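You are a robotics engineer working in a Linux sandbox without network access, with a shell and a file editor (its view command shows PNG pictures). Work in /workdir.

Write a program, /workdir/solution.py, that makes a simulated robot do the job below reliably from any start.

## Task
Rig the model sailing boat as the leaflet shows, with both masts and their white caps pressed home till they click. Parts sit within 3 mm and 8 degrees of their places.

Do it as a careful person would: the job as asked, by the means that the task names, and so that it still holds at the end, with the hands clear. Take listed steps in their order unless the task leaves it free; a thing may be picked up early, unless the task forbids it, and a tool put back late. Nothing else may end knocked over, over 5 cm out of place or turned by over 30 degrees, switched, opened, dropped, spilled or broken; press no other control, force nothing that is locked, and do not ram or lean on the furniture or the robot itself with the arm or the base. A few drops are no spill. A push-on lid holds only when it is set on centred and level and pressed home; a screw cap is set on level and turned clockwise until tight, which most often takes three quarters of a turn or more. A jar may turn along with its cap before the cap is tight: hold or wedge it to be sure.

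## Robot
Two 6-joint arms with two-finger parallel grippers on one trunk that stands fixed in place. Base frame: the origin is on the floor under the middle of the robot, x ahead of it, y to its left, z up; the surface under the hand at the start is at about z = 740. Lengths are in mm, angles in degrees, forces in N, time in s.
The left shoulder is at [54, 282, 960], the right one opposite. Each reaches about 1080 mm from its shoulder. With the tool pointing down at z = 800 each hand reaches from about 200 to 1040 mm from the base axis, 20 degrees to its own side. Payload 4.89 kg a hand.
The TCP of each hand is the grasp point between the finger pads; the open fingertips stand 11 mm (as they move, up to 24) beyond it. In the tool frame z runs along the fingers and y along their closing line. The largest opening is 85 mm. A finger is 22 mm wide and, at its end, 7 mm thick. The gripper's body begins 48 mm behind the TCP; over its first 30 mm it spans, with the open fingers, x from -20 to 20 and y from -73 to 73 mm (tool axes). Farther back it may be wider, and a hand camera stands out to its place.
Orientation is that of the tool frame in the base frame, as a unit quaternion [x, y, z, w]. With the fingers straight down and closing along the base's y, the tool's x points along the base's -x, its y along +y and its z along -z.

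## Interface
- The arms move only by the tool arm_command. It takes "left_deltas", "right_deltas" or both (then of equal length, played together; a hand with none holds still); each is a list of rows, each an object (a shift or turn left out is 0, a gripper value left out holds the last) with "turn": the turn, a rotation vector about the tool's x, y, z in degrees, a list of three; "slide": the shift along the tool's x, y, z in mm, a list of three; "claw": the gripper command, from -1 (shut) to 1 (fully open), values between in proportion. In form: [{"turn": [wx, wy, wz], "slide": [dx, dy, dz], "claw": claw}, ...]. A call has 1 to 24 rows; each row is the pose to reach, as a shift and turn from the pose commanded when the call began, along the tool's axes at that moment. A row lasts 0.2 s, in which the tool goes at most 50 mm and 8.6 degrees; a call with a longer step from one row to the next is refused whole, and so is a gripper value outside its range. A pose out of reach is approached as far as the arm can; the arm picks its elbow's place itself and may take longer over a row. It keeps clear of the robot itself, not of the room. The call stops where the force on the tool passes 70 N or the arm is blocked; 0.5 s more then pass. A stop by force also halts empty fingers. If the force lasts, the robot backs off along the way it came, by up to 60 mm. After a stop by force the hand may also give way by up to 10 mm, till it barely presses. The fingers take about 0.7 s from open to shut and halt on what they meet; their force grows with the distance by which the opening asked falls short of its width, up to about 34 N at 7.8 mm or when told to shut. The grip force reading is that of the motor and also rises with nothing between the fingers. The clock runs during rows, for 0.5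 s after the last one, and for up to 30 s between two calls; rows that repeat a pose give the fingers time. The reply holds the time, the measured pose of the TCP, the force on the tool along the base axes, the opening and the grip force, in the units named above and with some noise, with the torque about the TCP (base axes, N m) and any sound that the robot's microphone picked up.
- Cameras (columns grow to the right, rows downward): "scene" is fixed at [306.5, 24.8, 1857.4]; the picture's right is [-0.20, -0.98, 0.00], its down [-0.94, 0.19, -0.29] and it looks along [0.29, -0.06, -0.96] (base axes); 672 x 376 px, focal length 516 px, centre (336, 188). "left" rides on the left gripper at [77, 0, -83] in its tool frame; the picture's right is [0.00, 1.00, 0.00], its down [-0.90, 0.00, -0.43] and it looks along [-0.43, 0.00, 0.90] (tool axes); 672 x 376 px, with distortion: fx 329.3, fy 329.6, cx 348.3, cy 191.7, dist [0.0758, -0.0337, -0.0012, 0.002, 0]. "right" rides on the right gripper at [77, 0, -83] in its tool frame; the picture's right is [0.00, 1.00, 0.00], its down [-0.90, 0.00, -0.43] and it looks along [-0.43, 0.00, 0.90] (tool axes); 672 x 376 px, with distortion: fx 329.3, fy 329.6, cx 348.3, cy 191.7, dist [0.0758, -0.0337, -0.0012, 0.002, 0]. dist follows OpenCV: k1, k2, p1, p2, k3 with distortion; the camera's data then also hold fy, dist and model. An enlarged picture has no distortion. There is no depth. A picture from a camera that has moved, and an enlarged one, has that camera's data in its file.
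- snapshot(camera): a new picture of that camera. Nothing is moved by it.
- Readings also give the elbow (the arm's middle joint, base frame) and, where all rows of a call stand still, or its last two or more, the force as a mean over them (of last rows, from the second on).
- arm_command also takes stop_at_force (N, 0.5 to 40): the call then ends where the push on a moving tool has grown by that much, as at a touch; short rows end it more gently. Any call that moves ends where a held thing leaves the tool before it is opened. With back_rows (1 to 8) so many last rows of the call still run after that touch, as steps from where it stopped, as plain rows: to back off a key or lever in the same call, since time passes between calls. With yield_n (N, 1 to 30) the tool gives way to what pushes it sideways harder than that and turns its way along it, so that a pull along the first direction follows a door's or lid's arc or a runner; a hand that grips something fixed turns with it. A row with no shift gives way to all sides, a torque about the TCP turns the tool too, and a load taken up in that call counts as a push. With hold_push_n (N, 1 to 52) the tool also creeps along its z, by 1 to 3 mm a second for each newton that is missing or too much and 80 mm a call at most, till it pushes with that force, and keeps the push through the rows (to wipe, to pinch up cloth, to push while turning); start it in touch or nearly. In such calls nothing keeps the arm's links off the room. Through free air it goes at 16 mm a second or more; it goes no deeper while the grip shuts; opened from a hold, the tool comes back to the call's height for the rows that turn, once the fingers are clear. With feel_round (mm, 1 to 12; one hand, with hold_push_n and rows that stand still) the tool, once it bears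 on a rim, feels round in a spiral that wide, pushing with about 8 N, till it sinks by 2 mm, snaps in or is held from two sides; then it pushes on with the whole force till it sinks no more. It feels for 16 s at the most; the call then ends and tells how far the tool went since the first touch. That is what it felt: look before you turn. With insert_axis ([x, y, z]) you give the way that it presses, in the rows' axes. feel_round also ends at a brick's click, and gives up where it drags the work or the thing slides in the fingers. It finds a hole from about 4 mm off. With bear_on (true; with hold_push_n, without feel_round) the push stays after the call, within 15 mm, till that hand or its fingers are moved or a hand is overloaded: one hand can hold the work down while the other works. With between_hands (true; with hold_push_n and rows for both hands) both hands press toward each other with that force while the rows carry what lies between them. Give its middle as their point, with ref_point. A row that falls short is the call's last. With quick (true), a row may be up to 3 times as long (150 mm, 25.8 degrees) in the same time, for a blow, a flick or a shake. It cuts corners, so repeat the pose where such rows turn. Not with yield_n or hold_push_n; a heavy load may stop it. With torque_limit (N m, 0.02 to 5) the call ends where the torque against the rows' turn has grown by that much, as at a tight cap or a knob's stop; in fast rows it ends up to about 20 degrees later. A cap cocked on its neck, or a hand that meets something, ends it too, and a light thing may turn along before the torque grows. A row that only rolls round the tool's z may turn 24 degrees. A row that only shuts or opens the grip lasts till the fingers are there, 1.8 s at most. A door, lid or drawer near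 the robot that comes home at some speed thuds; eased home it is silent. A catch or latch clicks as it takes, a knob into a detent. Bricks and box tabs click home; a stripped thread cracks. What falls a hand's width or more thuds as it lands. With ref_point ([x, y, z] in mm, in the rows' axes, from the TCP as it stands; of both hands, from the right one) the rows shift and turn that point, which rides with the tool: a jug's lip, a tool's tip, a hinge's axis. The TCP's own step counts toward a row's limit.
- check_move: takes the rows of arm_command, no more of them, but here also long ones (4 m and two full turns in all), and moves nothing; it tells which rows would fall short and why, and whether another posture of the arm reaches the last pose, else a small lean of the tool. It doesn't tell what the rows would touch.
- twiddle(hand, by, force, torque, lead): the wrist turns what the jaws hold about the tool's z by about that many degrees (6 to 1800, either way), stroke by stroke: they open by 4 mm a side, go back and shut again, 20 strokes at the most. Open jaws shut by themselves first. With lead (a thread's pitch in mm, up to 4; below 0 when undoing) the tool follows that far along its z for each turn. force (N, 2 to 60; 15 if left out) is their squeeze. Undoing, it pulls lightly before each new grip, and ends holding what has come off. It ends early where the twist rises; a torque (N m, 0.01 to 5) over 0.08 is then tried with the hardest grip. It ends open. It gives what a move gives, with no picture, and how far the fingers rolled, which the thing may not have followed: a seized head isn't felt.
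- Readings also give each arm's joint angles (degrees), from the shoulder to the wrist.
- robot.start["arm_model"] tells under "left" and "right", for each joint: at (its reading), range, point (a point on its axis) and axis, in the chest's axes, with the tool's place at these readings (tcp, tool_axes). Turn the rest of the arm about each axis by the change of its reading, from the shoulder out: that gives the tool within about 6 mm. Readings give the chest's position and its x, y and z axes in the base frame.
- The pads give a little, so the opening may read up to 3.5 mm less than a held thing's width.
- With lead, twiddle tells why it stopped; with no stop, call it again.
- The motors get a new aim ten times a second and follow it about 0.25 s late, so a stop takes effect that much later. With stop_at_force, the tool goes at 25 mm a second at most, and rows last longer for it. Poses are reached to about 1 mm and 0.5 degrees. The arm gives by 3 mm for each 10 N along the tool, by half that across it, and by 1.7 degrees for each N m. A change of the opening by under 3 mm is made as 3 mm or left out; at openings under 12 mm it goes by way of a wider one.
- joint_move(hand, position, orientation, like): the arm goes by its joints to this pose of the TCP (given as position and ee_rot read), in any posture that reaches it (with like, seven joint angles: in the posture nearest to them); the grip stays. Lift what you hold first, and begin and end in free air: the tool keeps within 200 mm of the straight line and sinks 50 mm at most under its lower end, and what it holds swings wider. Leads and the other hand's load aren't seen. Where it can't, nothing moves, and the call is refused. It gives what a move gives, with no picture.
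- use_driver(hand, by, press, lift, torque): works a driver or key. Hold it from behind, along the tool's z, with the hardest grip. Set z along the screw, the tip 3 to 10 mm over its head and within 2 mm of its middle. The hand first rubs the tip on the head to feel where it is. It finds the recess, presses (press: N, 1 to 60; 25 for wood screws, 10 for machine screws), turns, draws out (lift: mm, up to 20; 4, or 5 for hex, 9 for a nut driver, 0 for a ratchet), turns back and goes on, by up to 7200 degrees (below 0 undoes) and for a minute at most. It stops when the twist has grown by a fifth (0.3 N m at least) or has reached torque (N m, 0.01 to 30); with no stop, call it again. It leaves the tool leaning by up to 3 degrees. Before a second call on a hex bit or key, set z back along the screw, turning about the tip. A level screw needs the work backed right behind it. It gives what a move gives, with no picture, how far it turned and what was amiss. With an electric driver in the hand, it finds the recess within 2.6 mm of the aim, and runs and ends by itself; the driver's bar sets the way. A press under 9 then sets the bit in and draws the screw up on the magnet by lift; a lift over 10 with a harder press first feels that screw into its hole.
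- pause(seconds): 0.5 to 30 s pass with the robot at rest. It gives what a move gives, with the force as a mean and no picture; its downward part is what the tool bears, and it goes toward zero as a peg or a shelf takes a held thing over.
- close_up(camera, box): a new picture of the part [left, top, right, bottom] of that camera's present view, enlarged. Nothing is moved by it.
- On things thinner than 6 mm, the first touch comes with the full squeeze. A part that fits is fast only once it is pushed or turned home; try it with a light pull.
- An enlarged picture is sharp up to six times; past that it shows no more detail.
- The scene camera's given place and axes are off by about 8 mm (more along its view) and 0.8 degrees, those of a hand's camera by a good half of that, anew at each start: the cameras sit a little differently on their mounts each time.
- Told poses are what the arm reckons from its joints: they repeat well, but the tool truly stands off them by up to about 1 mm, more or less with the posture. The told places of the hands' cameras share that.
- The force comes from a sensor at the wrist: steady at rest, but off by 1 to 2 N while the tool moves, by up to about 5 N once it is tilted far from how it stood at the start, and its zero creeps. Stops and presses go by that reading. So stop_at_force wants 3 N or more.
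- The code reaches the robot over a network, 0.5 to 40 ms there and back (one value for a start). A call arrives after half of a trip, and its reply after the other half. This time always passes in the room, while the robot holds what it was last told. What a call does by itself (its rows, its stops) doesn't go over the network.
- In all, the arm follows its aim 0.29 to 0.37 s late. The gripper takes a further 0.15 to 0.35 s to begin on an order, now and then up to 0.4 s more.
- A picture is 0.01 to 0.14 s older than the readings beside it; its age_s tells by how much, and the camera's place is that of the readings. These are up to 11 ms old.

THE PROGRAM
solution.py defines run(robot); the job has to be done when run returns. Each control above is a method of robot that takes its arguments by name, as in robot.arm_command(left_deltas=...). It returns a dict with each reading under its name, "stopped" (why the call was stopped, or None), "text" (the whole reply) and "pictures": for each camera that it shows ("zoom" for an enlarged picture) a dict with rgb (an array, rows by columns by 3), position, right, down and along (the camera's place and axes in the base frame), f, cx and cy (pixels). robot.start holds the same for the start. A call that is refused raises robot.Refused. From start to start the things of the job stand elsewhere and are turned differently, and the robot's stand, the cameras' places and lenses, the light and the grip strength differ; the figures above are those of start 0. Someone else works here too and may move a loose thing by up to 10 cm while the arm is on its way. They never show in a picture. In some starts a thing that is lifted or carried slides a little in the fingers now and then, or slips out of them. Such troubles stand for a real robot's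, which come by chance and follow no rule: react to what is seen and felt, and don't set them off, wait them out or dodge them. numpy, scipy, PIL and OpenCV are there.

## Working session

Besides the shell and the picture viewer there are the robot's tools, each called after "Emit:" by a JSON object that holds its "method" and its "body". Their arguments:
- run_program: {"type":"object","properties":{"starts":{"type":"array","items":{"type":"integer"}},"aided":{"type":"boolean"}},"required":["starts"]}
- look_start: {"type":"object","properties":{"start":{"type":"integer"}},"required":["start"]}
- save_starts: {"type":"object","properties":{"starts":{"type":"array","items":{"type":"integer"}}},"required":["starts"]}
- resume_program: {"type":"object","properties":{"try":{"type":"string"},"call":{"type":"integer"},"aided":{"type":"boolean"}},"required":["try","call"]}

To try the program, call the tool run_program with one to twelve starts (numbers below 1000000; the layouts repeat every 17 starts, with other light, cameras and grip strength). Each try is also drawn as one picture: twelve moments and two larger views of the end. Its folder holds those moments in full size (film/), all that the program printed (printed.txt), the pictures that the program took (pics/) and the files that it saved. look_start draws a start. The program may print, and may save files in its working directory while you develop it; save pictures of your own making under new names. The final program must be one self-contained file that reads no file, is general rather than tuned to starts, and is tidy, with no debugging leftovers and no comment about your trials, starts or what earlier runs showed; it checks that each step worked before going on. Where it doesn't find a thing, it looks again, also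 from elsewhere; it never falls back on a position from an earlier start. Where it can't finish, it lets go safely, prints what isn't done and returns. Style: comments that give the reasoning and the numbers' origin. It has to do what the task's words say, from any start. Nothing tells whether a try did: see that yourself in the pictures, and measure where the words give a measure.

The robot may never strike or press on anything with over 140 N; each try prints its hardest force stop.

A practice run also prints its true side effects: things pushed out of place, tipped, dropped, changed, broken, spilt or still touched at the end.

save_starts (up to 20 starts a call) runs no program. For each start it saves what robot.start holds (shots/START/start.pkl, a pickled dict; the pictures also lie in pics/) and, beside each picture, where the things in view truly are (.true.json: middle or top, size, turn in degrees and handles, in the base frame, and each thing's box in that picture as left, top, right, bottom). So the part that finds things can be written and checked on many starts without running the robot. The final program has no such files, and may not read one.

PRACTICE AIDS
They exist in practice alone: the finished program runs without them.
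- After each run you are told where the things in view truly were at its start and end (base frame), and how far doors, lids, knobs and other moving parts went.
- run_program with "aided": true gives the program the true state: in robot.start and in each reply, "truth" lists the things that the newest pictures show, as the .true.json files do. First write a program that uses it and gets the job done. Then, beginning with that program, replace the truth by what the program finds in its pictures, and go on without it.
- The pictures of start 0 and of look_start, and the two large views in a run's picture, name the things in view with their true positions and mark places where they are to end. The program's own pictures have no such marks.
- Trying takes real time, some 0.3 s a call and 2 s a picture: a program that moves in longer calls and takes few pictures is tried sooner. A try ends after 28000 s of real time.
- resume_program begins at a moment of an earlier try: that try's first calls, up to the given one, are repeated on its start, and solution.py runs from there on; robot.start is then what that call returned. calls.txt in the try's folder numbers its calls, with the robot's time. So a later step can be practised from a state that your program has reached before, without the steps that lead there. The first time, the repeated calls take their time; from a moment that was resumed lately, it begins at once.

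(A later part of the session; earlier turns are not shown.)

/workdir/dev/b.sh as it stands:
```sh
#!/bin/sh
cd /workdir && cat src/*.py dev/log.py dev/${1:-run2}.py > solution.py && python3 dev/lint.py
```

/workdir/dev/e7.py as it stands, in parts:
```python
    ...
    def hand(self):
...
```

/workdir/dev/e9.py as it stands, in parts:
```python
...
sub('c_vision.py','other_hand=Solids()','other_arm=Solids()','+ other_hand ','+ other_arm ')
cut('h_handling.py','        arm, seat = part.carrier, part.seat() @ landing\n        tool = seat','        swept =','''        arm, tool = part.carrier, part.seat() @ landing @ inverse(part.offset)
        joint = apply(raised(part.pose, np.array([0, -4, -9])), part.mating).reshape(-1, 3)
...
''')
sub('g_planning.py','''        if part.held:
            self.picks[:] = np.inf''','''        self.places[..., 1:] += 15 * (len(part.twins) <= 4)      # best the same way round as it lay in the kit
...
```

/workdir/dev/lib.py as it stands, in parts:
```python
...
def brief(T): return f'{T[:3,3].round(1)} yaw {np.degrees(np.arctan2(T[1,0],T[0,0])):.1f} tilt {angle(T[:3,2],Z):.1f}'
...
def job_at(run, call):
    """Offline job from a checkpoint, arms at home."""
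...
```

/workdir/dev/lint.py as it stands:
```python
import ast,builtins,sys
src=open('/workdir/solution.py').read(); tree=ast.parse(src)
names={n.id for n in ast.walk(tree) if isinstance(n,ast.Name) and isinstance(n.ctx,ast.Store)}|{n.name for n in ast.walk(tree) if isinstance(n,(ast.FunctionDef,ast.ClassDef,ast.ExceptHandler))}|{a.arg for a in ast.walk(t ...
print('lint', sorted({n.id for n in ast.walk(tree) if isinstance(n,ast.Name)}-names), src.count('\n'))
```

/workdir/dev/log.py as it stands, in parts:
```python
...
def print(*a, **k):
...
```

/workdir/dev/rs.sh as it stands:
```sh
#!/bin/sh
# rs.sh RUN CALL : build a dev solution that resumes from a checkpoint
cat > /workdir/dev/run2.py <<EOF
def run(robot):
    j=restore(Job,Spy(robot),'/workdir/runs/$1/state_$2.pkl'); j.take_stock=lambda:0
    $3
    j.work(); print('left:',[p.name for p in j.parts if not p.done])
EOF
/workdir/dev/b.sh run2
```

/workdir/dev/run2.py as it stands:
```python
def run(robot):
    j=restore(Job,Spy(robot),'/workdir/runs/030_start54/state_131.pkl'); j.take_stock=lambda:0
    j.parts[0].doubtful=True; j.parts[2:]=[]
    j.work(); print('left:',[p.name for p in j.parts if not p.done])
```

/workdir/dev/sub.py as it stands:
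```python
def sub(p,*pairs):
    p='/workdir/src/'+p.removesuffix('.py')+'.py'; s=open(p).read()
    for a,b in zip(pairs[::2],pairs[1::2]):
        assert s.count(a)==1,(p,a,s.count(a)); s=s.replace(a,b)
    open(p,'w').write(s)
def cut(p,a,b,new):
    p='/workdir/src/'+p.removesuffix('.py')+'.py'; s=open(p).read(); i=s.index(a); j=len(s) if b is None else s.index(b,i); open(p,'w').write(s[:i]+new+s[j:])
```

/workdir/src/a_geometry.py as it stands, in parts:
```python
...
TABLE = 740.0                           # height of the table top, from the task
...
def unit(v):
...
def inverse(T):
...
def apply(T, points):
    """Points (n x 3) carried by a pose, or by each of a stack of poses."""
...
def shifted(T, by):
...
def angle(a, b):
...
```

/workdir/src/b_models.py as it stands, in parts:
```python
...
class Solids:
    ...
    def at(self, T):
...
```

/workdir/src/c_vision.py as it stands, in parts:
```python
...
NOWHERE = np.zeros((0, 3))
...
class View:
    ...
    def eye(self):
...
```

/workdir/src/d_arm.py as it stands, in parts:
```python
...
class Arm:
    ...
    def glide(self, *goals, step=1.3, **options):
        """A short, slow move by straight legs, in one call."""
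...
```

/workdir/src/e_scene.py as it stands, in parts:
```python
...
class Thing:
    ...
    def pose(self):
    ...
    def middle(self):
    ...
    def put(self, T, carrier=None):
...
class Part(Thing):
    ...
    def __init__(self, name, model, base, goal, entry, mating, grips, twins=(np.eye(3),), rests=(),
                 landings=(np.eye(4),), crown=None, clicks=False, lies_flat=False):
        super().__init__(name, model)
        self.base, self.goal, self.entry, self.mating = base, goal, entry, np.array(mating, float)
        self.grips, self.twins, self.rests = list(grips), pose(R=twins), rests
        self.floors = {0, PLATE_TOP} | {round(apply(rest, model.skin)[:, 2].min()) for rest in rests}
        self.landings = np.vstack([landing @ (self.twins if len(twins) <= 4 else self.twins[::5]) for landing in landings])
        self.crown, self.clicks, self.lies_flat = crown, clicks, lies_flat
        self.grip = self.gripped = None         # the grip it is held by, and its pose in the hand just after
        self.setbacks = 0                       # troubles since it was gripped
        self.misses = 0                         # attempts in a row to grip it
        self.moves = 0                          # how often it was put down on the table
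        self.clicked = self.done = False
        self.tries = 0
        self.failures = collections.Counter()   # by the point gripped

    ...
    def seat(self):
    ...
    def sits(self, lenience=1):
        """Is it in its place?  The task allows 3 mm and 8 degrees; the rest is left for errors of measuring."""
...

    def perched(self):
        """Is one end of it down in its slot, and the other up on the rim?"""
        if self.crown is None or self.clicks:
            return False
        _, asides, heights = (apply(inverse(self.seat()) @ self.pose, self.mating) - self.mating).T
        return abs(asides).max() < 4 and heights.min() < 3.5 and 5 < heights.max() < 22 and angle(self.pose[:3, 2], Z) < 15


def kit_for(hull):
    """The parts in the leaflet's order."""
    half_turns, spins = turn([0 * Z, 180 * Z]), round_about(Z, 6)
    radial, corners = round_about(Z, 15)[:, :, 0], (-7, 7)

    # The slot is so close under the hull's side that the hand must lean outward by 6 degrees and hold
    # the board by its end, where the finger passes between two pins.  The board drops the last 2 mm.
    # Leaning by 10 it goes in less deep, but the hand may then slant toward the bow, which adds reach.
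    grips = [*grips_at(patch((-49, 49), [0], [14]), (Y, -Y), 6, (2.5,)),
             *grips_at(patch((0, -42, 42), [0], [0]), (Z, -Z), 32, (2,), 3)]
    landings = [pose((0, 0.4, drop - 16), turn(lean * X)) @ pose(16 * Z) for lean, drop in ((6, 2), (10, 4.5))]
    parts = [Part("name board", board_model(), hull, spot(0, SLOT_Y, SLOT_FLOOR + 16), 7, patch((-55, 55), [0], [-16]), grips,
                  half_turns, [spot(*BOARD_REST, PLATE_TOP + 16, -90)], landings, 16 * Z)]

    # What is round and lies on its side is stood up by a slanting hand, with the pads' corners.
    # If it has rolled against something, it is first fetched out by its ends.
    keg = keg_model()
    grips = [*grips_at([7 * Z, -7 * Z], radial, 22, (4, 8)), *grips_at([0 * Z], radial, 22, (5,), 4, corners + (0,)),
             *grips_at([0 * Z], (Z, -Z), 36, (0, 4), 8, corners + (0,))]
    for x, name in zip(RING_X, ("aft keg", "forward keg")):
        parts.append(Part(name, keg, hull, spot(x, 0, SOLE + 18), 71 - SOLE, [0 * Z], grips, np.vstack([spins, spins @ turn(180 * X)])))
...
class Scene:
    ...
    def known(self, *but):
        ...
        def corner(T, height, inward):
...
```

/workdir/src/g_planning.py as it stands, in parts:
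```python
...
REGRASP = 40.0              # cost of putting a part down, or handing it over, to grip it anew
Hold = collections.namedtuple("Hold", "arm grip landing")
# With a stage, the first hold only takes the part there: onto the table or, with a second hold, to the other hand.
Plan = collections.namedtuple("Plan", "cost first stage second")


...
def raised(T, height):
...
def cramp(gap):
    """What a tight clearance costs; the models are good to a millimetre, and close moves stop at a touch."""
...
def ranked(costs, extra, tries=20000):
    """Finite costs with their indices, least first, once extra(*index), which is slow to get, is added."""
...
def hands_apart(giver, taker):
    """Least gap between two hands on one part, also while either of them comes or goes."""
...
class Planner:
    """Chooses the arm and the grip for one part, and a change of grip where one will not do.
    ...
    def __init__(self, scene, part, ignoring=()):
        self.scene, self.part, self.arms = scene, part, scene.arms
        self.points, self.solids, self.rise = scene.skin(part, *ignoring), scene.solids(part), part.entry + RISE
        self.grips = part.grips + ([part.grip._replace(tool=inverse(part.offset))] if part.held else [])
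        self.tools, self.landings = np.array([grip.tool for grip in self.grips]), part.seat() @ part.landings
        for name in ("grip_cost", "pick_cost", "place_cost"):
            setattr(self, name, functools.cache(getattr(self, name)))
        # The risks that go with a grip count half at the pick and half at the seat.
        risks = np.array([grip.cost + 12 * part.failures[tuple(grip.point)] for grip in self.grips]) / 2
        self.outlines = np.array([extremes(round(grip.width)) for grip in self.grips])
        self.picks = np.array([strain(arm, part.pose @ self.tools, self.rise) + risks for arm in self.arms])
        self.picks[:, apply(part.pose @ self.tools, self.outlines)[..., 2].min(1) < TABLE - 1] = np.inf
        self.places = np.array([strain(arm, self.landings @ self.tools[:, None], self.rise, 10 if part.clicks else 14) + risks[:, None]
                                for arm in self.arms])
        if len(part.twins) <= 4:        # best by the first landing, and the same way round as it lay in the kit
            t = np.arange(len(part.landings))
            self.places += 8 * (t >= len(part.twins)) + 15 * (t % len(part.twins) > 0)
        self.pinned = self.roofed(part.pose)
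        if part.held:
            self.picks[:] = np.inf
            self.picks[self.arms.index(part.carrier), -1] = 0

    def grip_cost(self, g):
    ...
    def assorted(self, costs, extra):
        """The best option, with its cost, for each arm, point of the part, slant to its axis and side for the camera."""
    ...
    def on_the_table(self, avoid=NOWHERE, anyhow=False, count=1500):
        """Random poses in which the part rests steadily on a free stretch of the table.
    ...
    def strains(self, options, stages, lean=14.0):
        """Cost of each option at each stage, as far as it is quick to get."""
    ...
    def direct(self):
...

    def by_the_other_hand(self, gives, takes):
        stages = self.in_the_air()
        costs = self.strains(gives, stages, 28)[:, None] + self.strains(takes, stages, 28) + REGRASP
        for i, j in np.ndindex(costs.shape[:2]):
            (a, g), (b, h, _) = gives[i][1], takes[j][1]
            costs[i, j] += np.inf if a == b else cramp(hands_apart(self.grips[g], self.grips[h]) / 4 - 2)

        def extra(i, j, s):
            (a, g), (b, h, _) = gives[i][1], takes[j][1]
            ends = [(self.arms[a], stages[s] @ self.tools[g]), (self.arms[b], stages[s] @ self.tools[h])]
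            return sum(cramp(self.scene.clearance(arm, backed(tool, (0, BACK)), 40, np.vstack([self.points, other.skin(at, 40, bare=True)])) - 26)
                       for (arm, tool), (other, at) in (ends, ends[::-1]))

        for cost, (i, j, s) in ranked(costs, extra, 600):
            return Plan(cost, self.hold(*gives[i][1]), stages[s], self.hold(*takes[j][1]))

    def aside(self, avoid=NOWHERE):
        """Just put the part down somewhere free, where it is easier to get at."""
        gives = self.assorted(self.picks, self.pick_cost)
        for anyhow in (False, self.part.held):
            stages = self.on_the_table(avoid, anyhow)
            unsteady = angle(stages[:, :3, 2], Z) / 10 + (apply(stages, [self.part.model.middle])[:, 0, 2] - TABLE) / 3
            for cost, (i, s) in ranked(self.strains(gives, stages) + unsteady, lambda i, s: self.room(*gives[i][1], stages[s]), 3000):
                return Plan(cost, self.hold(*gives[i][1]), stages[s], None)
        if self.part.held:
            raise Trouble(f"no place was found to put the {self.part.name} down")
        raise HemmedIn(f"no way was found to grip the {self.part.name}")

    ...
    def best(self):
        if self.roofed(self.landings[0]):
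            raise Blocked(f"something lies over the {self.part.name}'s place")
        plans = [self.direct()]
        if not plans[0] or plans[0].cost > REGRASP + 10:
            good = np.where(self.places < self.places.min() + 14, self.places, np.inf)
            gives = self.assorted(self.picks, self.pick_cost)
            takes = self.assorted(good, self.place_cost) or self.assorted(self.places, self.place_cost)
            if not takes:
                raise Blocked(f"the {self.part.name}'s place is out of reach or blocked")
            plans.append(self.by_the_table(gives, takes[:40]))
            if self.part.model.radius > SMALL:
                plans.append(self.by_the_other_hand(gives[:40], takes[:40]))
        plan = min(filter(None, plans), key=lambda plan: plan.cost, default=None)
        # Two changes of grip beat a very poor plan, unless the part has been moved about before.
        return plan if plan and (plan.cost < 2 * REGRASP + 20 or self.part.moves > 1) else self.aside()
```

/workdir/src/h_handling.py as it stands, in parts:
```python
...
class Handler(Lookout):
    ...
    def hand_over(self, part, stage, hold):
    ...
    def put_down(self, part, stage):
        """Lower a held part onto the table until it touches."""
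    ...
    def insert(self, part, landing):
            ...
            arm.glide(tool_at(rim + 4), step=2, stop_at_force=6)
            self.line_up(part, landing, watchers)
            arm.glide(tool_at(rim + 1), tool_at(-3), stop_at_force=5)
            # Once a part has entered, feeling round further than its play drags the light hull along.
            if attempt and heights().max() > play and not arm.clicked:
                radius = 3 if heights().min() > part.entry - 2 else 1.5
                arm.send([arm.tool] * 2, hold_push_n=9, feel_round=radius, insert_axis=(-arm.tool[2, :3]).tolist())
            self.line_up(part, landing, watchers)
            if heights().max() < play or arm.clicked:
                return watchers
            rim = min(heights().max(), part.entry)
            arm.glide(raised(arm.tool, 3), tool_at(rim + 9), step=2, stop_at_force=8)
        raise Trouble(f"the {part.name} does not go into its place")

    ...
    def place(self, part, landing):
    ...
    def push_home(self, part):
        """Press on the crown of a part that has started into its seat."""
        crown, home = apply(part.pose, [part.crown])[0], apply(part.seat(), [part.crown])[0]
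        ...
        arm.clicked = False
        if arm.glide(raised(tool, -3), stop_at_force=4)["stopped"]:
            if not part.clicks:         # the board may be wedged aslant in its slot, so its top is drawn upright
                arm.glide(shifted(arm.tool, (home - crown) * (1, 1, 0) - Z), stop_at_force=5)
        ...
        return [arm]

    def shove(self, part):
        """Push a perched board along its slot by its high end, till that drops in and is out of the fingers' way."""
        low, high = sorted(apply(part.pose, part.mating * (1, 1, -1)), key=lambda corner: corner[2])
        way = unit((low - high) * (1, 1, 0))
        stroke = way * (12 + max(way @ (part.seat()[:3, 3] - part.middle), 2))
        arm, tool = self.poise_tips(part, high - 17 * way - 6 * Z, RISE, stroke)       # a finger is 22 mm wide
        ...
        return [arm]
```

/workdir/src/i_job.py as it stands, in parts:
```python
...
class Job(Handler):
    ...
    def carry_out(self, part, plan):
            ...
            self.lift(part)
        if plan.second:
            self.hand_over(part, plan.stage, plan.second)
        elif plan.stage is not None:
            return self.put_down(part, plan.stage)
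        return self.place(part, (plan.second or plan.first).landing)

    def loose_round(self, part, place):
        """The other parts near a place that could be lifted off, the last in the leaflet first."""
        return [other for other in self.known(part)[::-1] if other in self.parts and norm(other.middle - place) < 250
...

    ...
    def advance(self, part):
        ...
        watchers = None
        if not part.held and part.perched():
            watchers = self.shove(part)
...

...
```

View /tmp/m.png

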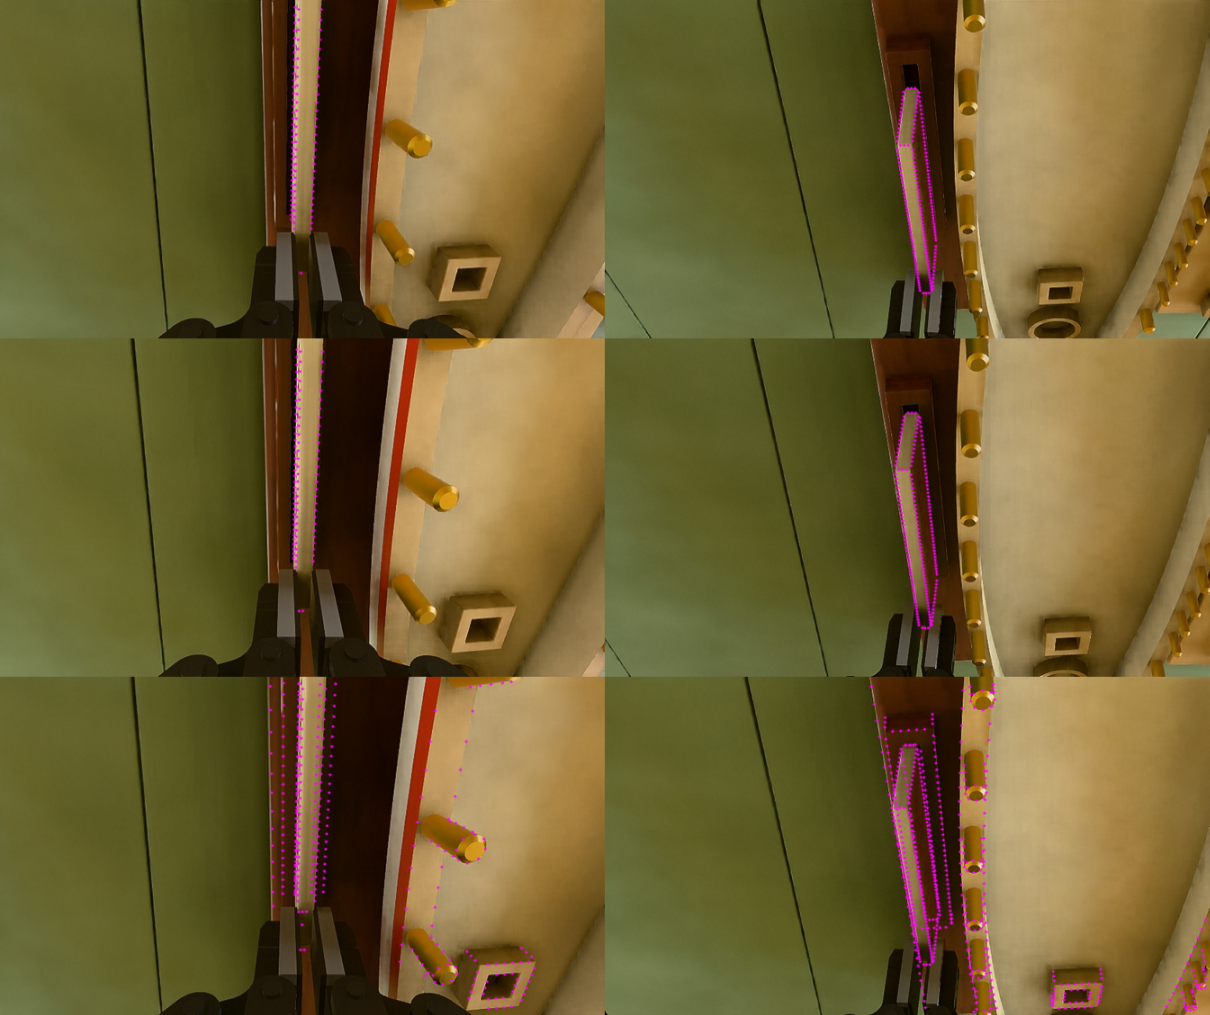

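```bash
cd /workdir/dev; cat > e.py <<'E'
from sub import *
sub('e_scene','''landings=(np.eye(4),), crown=None, clicks=False, lies_flat=False):''','''landings=(np.eye(4),), crown=None, clicks=False, lies_flat=False, slotted=False):''',
'''        self.crown, self.clicks, self.lies_flat = crown, clicks, lies_flat
''','''        self.crown, self.clicks, self.lies_flat, self.slotted = crown, clicks, lies_flat, slotted
''','''landings, 16 * Z)]''','''landings, 16 * Z, slotted=True)]''')
cut('e_scene','    def perched(self)','\n\ndef kit_for','''    def perched(self):
        """Is one end of it down in its slot, and the other up on the rim?"""
        _, asides, heights = (apply(inverse(self.seat()) @ self.pose, self.mating) - self.mating).T
        return (self.slotted and abs(asides).max() < 4 and heights.min() < 6.5 and 3 < np.ptp(heights) < 22
                and angle(self.pose[:3, 2], Z) < 15)

    def downhill(self):
        """The level direction from its higher end to its lower one."""
        low, high = sorted(apply(self.pose, self.mating), key=lambda end: end[2])
        return unit((low - high) * (1, 1, 0))
''')
sub('h_handling','''            if heights().max() < play or arm.clicked:
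''','''            if part.perched():      # the cameras tell a board's place along its slot least well
                arm.glide(shifted(arm.tool, 2.5 * part.downhill()), stop_at_force=5)
                arm.glide(raised(arm.tool, -2 - heights().min()), stop_at_force=5)
                return watchers
            if heights().max() < play or arm.clicked:
''','''        low, high = sorted(apply(part.pose, part.mating * (1, 1, -1)), key=lambda corner: corner[2])
        way = unit((low - high) * (1, 1, 0))
''','''        way, high = part.downhill(), max(apply(part.pose, part.mating * (1, 1, -1)), key=lambda corner: corner[2])
''','''            if not part.clicks:         # the board may be''','''            if part.slotted:            # the board may be''')
sub('i_job','''        if not part.held and part.perched():''','''        if not part.held and not part.sits() and part.perched():''')
sub('g_planning','''    def aside(self, avoid=NOWHERE):
        """Just put the part down somewhere free, where it is easier to get at."""''','''    def aside(self, avoid=NOWHERE, midway=False):
        """Just put the part down somewhere free, where it is easier to get at; with midway, for either arm."""''',
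'''            unsteady = angle(stages[:, :3, 2], Z) / 10 + (apply(stages, [self.part.model.middle])[:, 0, 2] - TABLE) / 3
            for cost, (i, s) in ranked(self.strains(gives, stages) + unsteady,''','''            _, y, z = apply(stages, [self.part.model.middle])[:, 0].T
            drawback = angle(stages[:, :3, 2], Z) / 10 + (z - TABLE) / 3 + midway * abs(y) / 10
            for cost, (i, s) in ranked(self.strains(gives, stages) + drawback,''',
'''else self.aside()''','''else self.aside(midway=True)''')
E
python3 e.py; ls ../runs/032_start62/state* | sed 's/.*state_//' | sort -n | head -5 | xargs; cat > q.py <<'E'
from lib import *
for call in (197,226):
    j=job_at('032s62',call); p=j.parts[0]; print(call,p.held,brief(p.pose))
    P=Planner(j,p); print('direct',P.direct() is not None); P.best()
    if call==226:
        pl=P.best(); p.put(pl.stage); p.moves=2; Planner(j,p).best()
E
python3 q.py
```

```text
77.pkl 197.pkl 203.pkl 226.pkl 242.pkl
197 True [ 334.6  544.8 1119.2] yaw 19.9 tilt 6.1
direct False
 plan name board cost 44 1s left pt [49.  0. 14.] w6 c0 tilt 0 stage [ 451.8 -276.4  771.3] yaw -174.0 tilt 17.3 
226 False [512.9 444.9 743. ] yaw 142.7 tilt 90.0
direct False
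 plan name board cost 59 1s left pt [-42.   0.   0.] w32 c3 tilt 0 stage [510.4 414.8 743. ] yaw -138.2 tilt 90.0 
 plan name board cost 58 1s left pt [-42.   0.   0.] w32 c3 tilt 0 stage [450.2 411.2 743. ] yaw -131.1 tilt 90.0 
 plan name board cost 55 1s left pt [-42.   0.   0.] w32 c3 tilt 0 stage [488.9 377.  743. ] yaw 76.0 tilt 90.0 
```

```bash
cd /workdir/dev; cat > q.py <<'E'
from lib import *
j=job_at('032s62',226); p=j.parts[0]
for t in j.known(): 
    if t.name[:4]!='pole': print(t.name,t.middle.round(),end='; ')
P=Planner(j,p); st=P.on_the_table(); print(len(st)); print(st[:,:2,3].round().astype(int).tolist()[:60])
gives = P.assorted(P.picks, P.pick_cost); print([(round(c),int(a),P.grips[g].point.tolist()) for c,(a,g) in gives][:8])
print(P.strains(gives,st).min(0).round()[:60])
good = np.where(P.places < P.places.min() + 14, P.places, np.inf)
takes = P.assorted(good, P.place_cost); print([(round(c),int(a),P.grips[g].point.tolist(),int(t)) for c,(a,g,t) in takes])
E
python3 q.py
```

```text
hull [782.  32. 791.]; fixtures [750.  21. 759.]; easel [462.  11. 877.]; next table [766. 680. 880.]; name board [513. 445. 743.]; aft keg [558. 513. 758.]; forward keg [ 563. -288.  758.]; orange thwart [635. -39. 762.]; green thwart [634. -95. 762.]; yellow thwart [ 629. -138.  761.]; steering oar [879. 385. 782.]; mainsail [667. 372. 851.]; foresail [1052.  381.  747.]; mainsail's cap [546. 323. 749.]; foresail's cap [614. 312. 749.]; 52
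[[481, -498], [502, -427], [459, -317], [830, -472], [501, -455], [467, -459], [458, -360], [494, -321], [555, -475], [475, -372], [489, -318], [466, -456], [473, -395], [466, -437], [451, -383], [496, -418], [447, -428], [498, -397], [505, -385], [511, -403], [444, 493], [485, -385], [472, -479], [841, -375], [789, -472], [432, 482], [485, 430], [520, -477], [468, 422], [782, -493], [479, -428], [462, -414], [478, 390], [461, -343], [480, 425], [781, -467], [524, -474], [452, -446], [535, -515], [525, -464], [843, -487], [485, -421], [483, -479], [850, -326], [485, 435], [845, -383], [846, -452], [450, -390], [524, -404], [479, -481], [448, -479], [837, -509]]
[(4, 0, [-42.0, 0.0, 0.0]), (5, 0, [0.0, 0.0, 0.0]), (5, 0, [42.0, 0.0, 0.0])]
[inf inf inf inf inf inf  4. inf inf  7. inf inf inf inf inf inf inf 12. inf inf  8. inf inf inf inf inf inf inf  4. inf inf inf  5.  5.  4. inf inf inf inf inf inf inf inf inf  5. inf inf  9. inf
 inf inf inf]
[(12, 0, [49.0, 0.0, 14.0], 0), (13, 0, [49.0, 0.0, 14.0], 2), (14, 0, [49.0, 0.0, 14.0], 2), (21, 0, [49.0, 0.0, 14.0], 2), (43, 0, [49.0, 0.0, 14.0], 2)]
```

```bash
cd /workdir/dev; cat > e.py <<'E'
from sub import *
sub('g_planning','''# With a stage, the first hold only takes the part there: onto the table or, with a second hold, to the other hand.
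''','''# With a stage, the first hold only takes the part there: onto the table or, with a second hold, to the other hand.
# The last hold takes it on to its seat, if it has a landing.
''',
'''            costs[i, j] += np.inf if a == b else cramp(hands_apart(self.grips[g], self.grips[h]) / 4 - 2)
''','''            costs[i, j] += self.crowding(a, g, b, h)
''',
'''    def by_the_other_hand(self''','''    def crowding(self, a, g, b, h):
        """What it costs to have both hands on the part."""
        return np.inf if a == b else cramp(hands_apart(self.grips[g], self.grips[h]) / 4 - 2)

    def by_the_other_hand(self''',
'''    def aside(self''','''    def there_and_back(self, gives, takes):
        """Where the same arm has to pick and place the part, the other one holds it while that changes its grip."""
        helpers = [(cost + REGRASP + min(more + self.crowding(a, g, b, h) for more, (b, h, _) in takes), (a, g, None))
                   for cost, (a, g) in self.assorted(np.array([self.risks] * 2), lambda a, g: self.grip_cost(g))]
        return self.by_the_other_hand(gives, sorted(helpers, key=lambda helper: helper[0])[:40])

    def aside(self''',
'''        risks = np.array([grip.cost''','''        self.risks = risks = np.array([grip.cost''',
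'''                plans.append(self.by_the_other_hand(gives[:40], takes[:40]))
''','''                plans.append(self.by_the_other_hand(gives[:40], takes[:40]))
                if not any(plans) and self.part.moves and gives:
                    return self.there_and_back(gives[:40], takes[:4]) or self.aside(midway=True)
''')
cut('i_job','''        if plan.second:
            self.hand_over''','    def loose_round','''        if plan.second:
            self.hand_over(part, plan.stage, plan.second)
        elif plan.stage is not None:
            self.put_down(part, plan.stage)
        landing = (plan.second or plan.first).landing
        return None if landing is None else self.place(part, landing)

''')
E
python3 e.py; cat > q.py <<'E'
from lib import *
j=job_at('032s62',226); p=j.parts[0]; p.moves=1
pl=Planner(j,p).best(); h=pl.second; print(h.arm.side,h.grip.point,h.grip.width,h.landing)
h.arm.tool=pl.stage@h.grip.tool; p.put(pl.stage,h.arm); p.grip=h.grip
Planner(j,p).best()
E
python3 q.py;  ./rs.sh 032_start62 226 "j.parts[0].moves=1; j.parts[0].doubtful=True; j.parts[1:]=[p for p in j.parts[1:]]; [setattr(p,'tries',99) for p in j.parts[1:]]"
```

```text
 plan name board cost 102 2s left pt [0. 0. 0.] w32 c3 tilt 0 stage [ 494.7  110.4 1117.1] yaw 150.2 tilt 133.0 
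right [-49.   0.  14.] 6 None
 plan name board cost 72 1s right pt [-49.   0.  14.] w6 c0 tilt 45 stage [ 658.8    3.8 1148.7] yaw 85.7 tilt 50.0 left pt [49.  0. 14.] w6 c0 tilt 6
lint [] 2623
```

Emit:
{"method": "resume_program", "body": {"try": "032_start62", "call": 226}}

```text
start 62: the program ran to its end; ended at 742 s after 108 calls; force stops 0; side effects: none; picture: runs/033_start62/film.png
truly, at the start (base frame, mm): model boat hull middle [856.0, -25.0, 790.0], turned 91.0 degrees; hiking pole middle [683.0, -400.0, 763.0], turned 90.0 degrees; hiking pole middle [683.0, -368.0, 763.0], turned 90.0 degrees; hiking pole middle [683.0, -336.0, 763.0], turned 90.0 degrees; hiking pole middle [683.0, -304.0, 763.0], turned 90.0 degrees; hiking pole middle [683.0, -272.0, 763.0], turned 90.0 degrees; hiking pole middle [680.0, -237.0, 763.0], turned 90.0 degrees; thwart middle [629.0, -139.0, 761.0], turned 88.0 degrees; thwart middle [635.0, -95.0, 761.0], turned 90.0 degrees; thwart middle [635.0, -39.0, 761.0], turned 90.0 degrees; water keg middle [728.0, -99.0, 758.0], turned -55.0 degrees; water keg middle [563.0, -289.0, 758.0], turned 158.0 degrees; name board middle [635.0, 165.0, 764.0], turned 90.0 degrees; steering oar middle [880.0, 384.0, 782.0], turned 90.0 degrees; mainsail middle [667.0, 373.0, 851.0], turned 90.0 degrees; foresail middle [1052.0, 379.0, 746.0], turned -140.0 degrees
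truly, at the end (base frame, mm): model boat hull middle [782.0, 32.0, 790.0], turned 95.0 degrees; hiking pole middle [683.0, -400.0, 763.0], turned 90.0 degrees; hiking pole middle [683.0, -368.0, 763.0], turned 90.0 degrees; hiking pole middle [683.0, -336.0, 763.0], turned 90.0 degrees; hiking pole middle [683.0, -304.0, 763.0], turned 90.0 degrees; hiking pole middle [683.0, -272.0, 763.0], turned 90.0 degrees; hiking pole middle [680.0, -237.0, 763.0], turned 90.0 degrees; thwart middle [629.0, -139.0, 761.0], turned 88.0 degrees; thwart middle [635.0, -95.0, 761.0], turned 90.0 degrees; thwart middle [635.0, -39.0, 761.0], turned 90.0 degrees; water keg middle [558.0, 512.0, 758.0], turned -32.0 degrees; water keg middle [563.0, -289.0, 758.0], turned 158.0 degrees; name board middle [844.0, 37.0, 776.0], turned -85.0 degrees; steering oar middle [880.0, 384.0, 782.0], turned 90.0 degrees; mainsail middle [667.0, 373.0, 851.0], turned 90.0 degrees; foresail middle [1052.0, 379.0, 746.0], turned -140.0 degrees
advance: the fingers missed the name board
advance: the right arm fell short of its goal
left: ['aft keg', 'forward keg', 'orange thwart', 'green thwart', 'yellow thwart', 'pole 1', 'pole 2', 'pole 3', 'pole 4', 'pole 5', 'pole 6', 'steering oar', 'mainsail', 'foresail', "mainsail's cap", "foresail's cap"]
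```

```bash
cd /workdir/dev; grep -v "ink \|cand" ../runs/033_start62/log.txt | sed 's/  */ /g' | cut -c1-175 | head -50
```

```text
 plan name board cost 102 2s left pt [42. 0. 0.] w32 c3 tilt 0 stage [ 586.6 -138.5 1142.7] yaw -171.8 tilt 136.3 
 picked name board #236 o32.0
 held v4 True 0.90 hand [ 0.4 0.4 0.1 0.2 3.4 -0.1]
 picked name board #245 o6.0
== name board done=False call 249 t=555
 plan name board cost 76 1s right pt [-49. 0. 14.] w6 c0 tilt 43 stage [ 590.4 78.4 1139.7] yaw 172.1 tilt 103.0 left pt [49. 0. 14.] w6 c0 tilt 32
 held v6 True 0.84 hand [ 2.5 -0.5 2.7 1. -5.3 0. ]
 shut empty #256
 shut empty #259
 shut empty #262
!! #263 advance: the fingers missed the name board
 hull [776.9 30.7 740.2] yaw 94.7 tilt 0.2
== recovered call 274 t=605
 plan name board cost 80 1s right pt [-49. 0. 14.] w6 c0 tilt 0 stage [ 667. 135.6 1095.3] yaw 52.4 tilt 55.8 left pt [49. 0. 14.] w6 c0 tilt 6
 #278 [688.7, 156.5, 1247.5] F[1.2, 1.6, 6.3] o6.0 
 #279 [646.4, 102.0, 1131.0] F[1.7, 1.0, 7.0] o6.0 
 #281 [696.0, 234.8, 1106.4] F[-1.8, 1.6, -2.3] o16.5 
 held v11 True 0.89 hand [-1.2 -0.3 0.8 -0.1 -4.9 0.2]
 #283 [689.7, 211.5, 1094.8] F[-0.8, 1.4, -2.7] o16.5 
 #284 [687.0, 184.5, 1076.1] F[-1.4, 1.3, -2.6] o16.5 
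 #285 [687.2, 184.5, 1076.2] F[0.3, 0.8, -2.2] o6.0 
 picked name board #285 o6.0
 #286 [646.2, 102.2, 1131.0] F[1.6, 1.3, 7.1] o16.0 
 #287 [639.5, 59.1, 1107.8] F[1.5, 1.0, 6.9] o16.0 
 short #287 right 10.6 [ 638.86 59.52 1108.09] 748.0 [[716.0, -261.0, 935.0], [684.0, -131.0, 935.0], [605.0, -150.0, 992.0]]
 #288 [640.7, 59.0, 1106.6] F[1.3, 0.9, 6.9] o16.0 
 short #288 right 10.2 [ 640.06 59.42 1106.89] 749.0 [[718.0, -261.0, 934.0], [687.0, -131.0, 934.0], [607.0, -151.0, 991.0]]
!! #288 advance: the right arm fell short of its goal
 #290 [640.9, 56.6, 1105.7] F[1.3, 1.2, 7.0] o16.0 
 short #290 right 57.5 [ 640.26 57.02 1105.99] 748.0 [[715.0, -264.0, 933.0], [685.0, -134.0, 933.0], [606.0, -153.0, 990.0]]
 #292 [686.5, 184.5, 1109.0] F[-1.1, 1.3, -3.4] o6.0 
 #293 [380.2, 562.0, 1148.0] F[-0.8, -0.4, -0.7] o6.0 
 short #293 left 2.9 [ 380.84 561.58 1147.71] 679.0 [[216.0, 582.0, 1390.0], [312.0, 490.0, 1390.0], [381.0, 562.0, 1390.0]]
 #294 [618.7, 51.5, 1179.4] F[1.2, 0.1, 6.3] o60.5 
 hull [776.8 31.1 740.2] yaw 94.7 tilt 0.2
== recovered call 301 t=674
 plan name board cost 57 1s left pt [49. 0. 14.] w6 c0 tilt 0 left pt [49. 0. 14.] w6 c0 tilt 6
 line v15 #305 0.90 miss [-0.6 1.4 35. ] [-0.5 1.4 34.4] hand [ 0. 0. -1.9 -1.5 0.6 -0.1]
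 short #307 right 2.8 [ 865.66 -113.28 967.19] 787.0 [[814.0, -382.0, 1183.0], [807.0, -249.0, 1183.0], [906.0, -244.0, 1167.0]]
 line v16 #309 0.75/0.87 miss [ 0. 2.3 15.7] [-0.1 2.2 19. ] hand [-1.5 1. -1.8 0.1 -1.4 0.1]
 line v18 #312 0.75/0.88 miss [ 0.1 1.2 10. ] [ 0.2 1.2 10.9] hand [-2. 1. -2.4 0.2 -1.8 -0.1]
 #313 [845.5, 84.6, 812.8] F[-1.0, 0.1, -0.2] o6.0 F by as much as was asked; the commanded pose now lies on th
 line v20 #315 0.74/0.84 miss [-0.2 -1.4 5.9] [-0.1 -1.4 1.1] hand [-2. 1. -1.3 -0.3 0.5 0.1]
 #317 [845.5, 87.1, 812.6] F[-0.4, 0.2, 0.3] o6.0 F by as much as was asked; the commanded pose now lies on th
 inspect name board v22+ 0.68/0.88 [ 0.2 0.5 -0.1 -0.4 -0.2 0. ] True 
== name board done=True call 321 t=709
 short #328 right 2.1 [ 776.16 -97.78 1026.49] 712.0 [[700.0, -312.0, 1254.0], [677.0, -181.0, 1254.0], [776.0, -164.0, 1259.0]]
 hull [776.8 31. 740.1] yaw 94.7 tilt 0.2
!! #334 left: ['aft keg', 'forward keg', 'orange thwart', 'green thwart', 'yellow thwart', 'pole 1', 'pole 2', 'pole 3', 'pole 4', 'pole 5', 'pole 6', 'steering oar', 'mainsai
```

```bash
cd /workdir/dev; ./b.sh run3
```

```text
lint [] 2621
```

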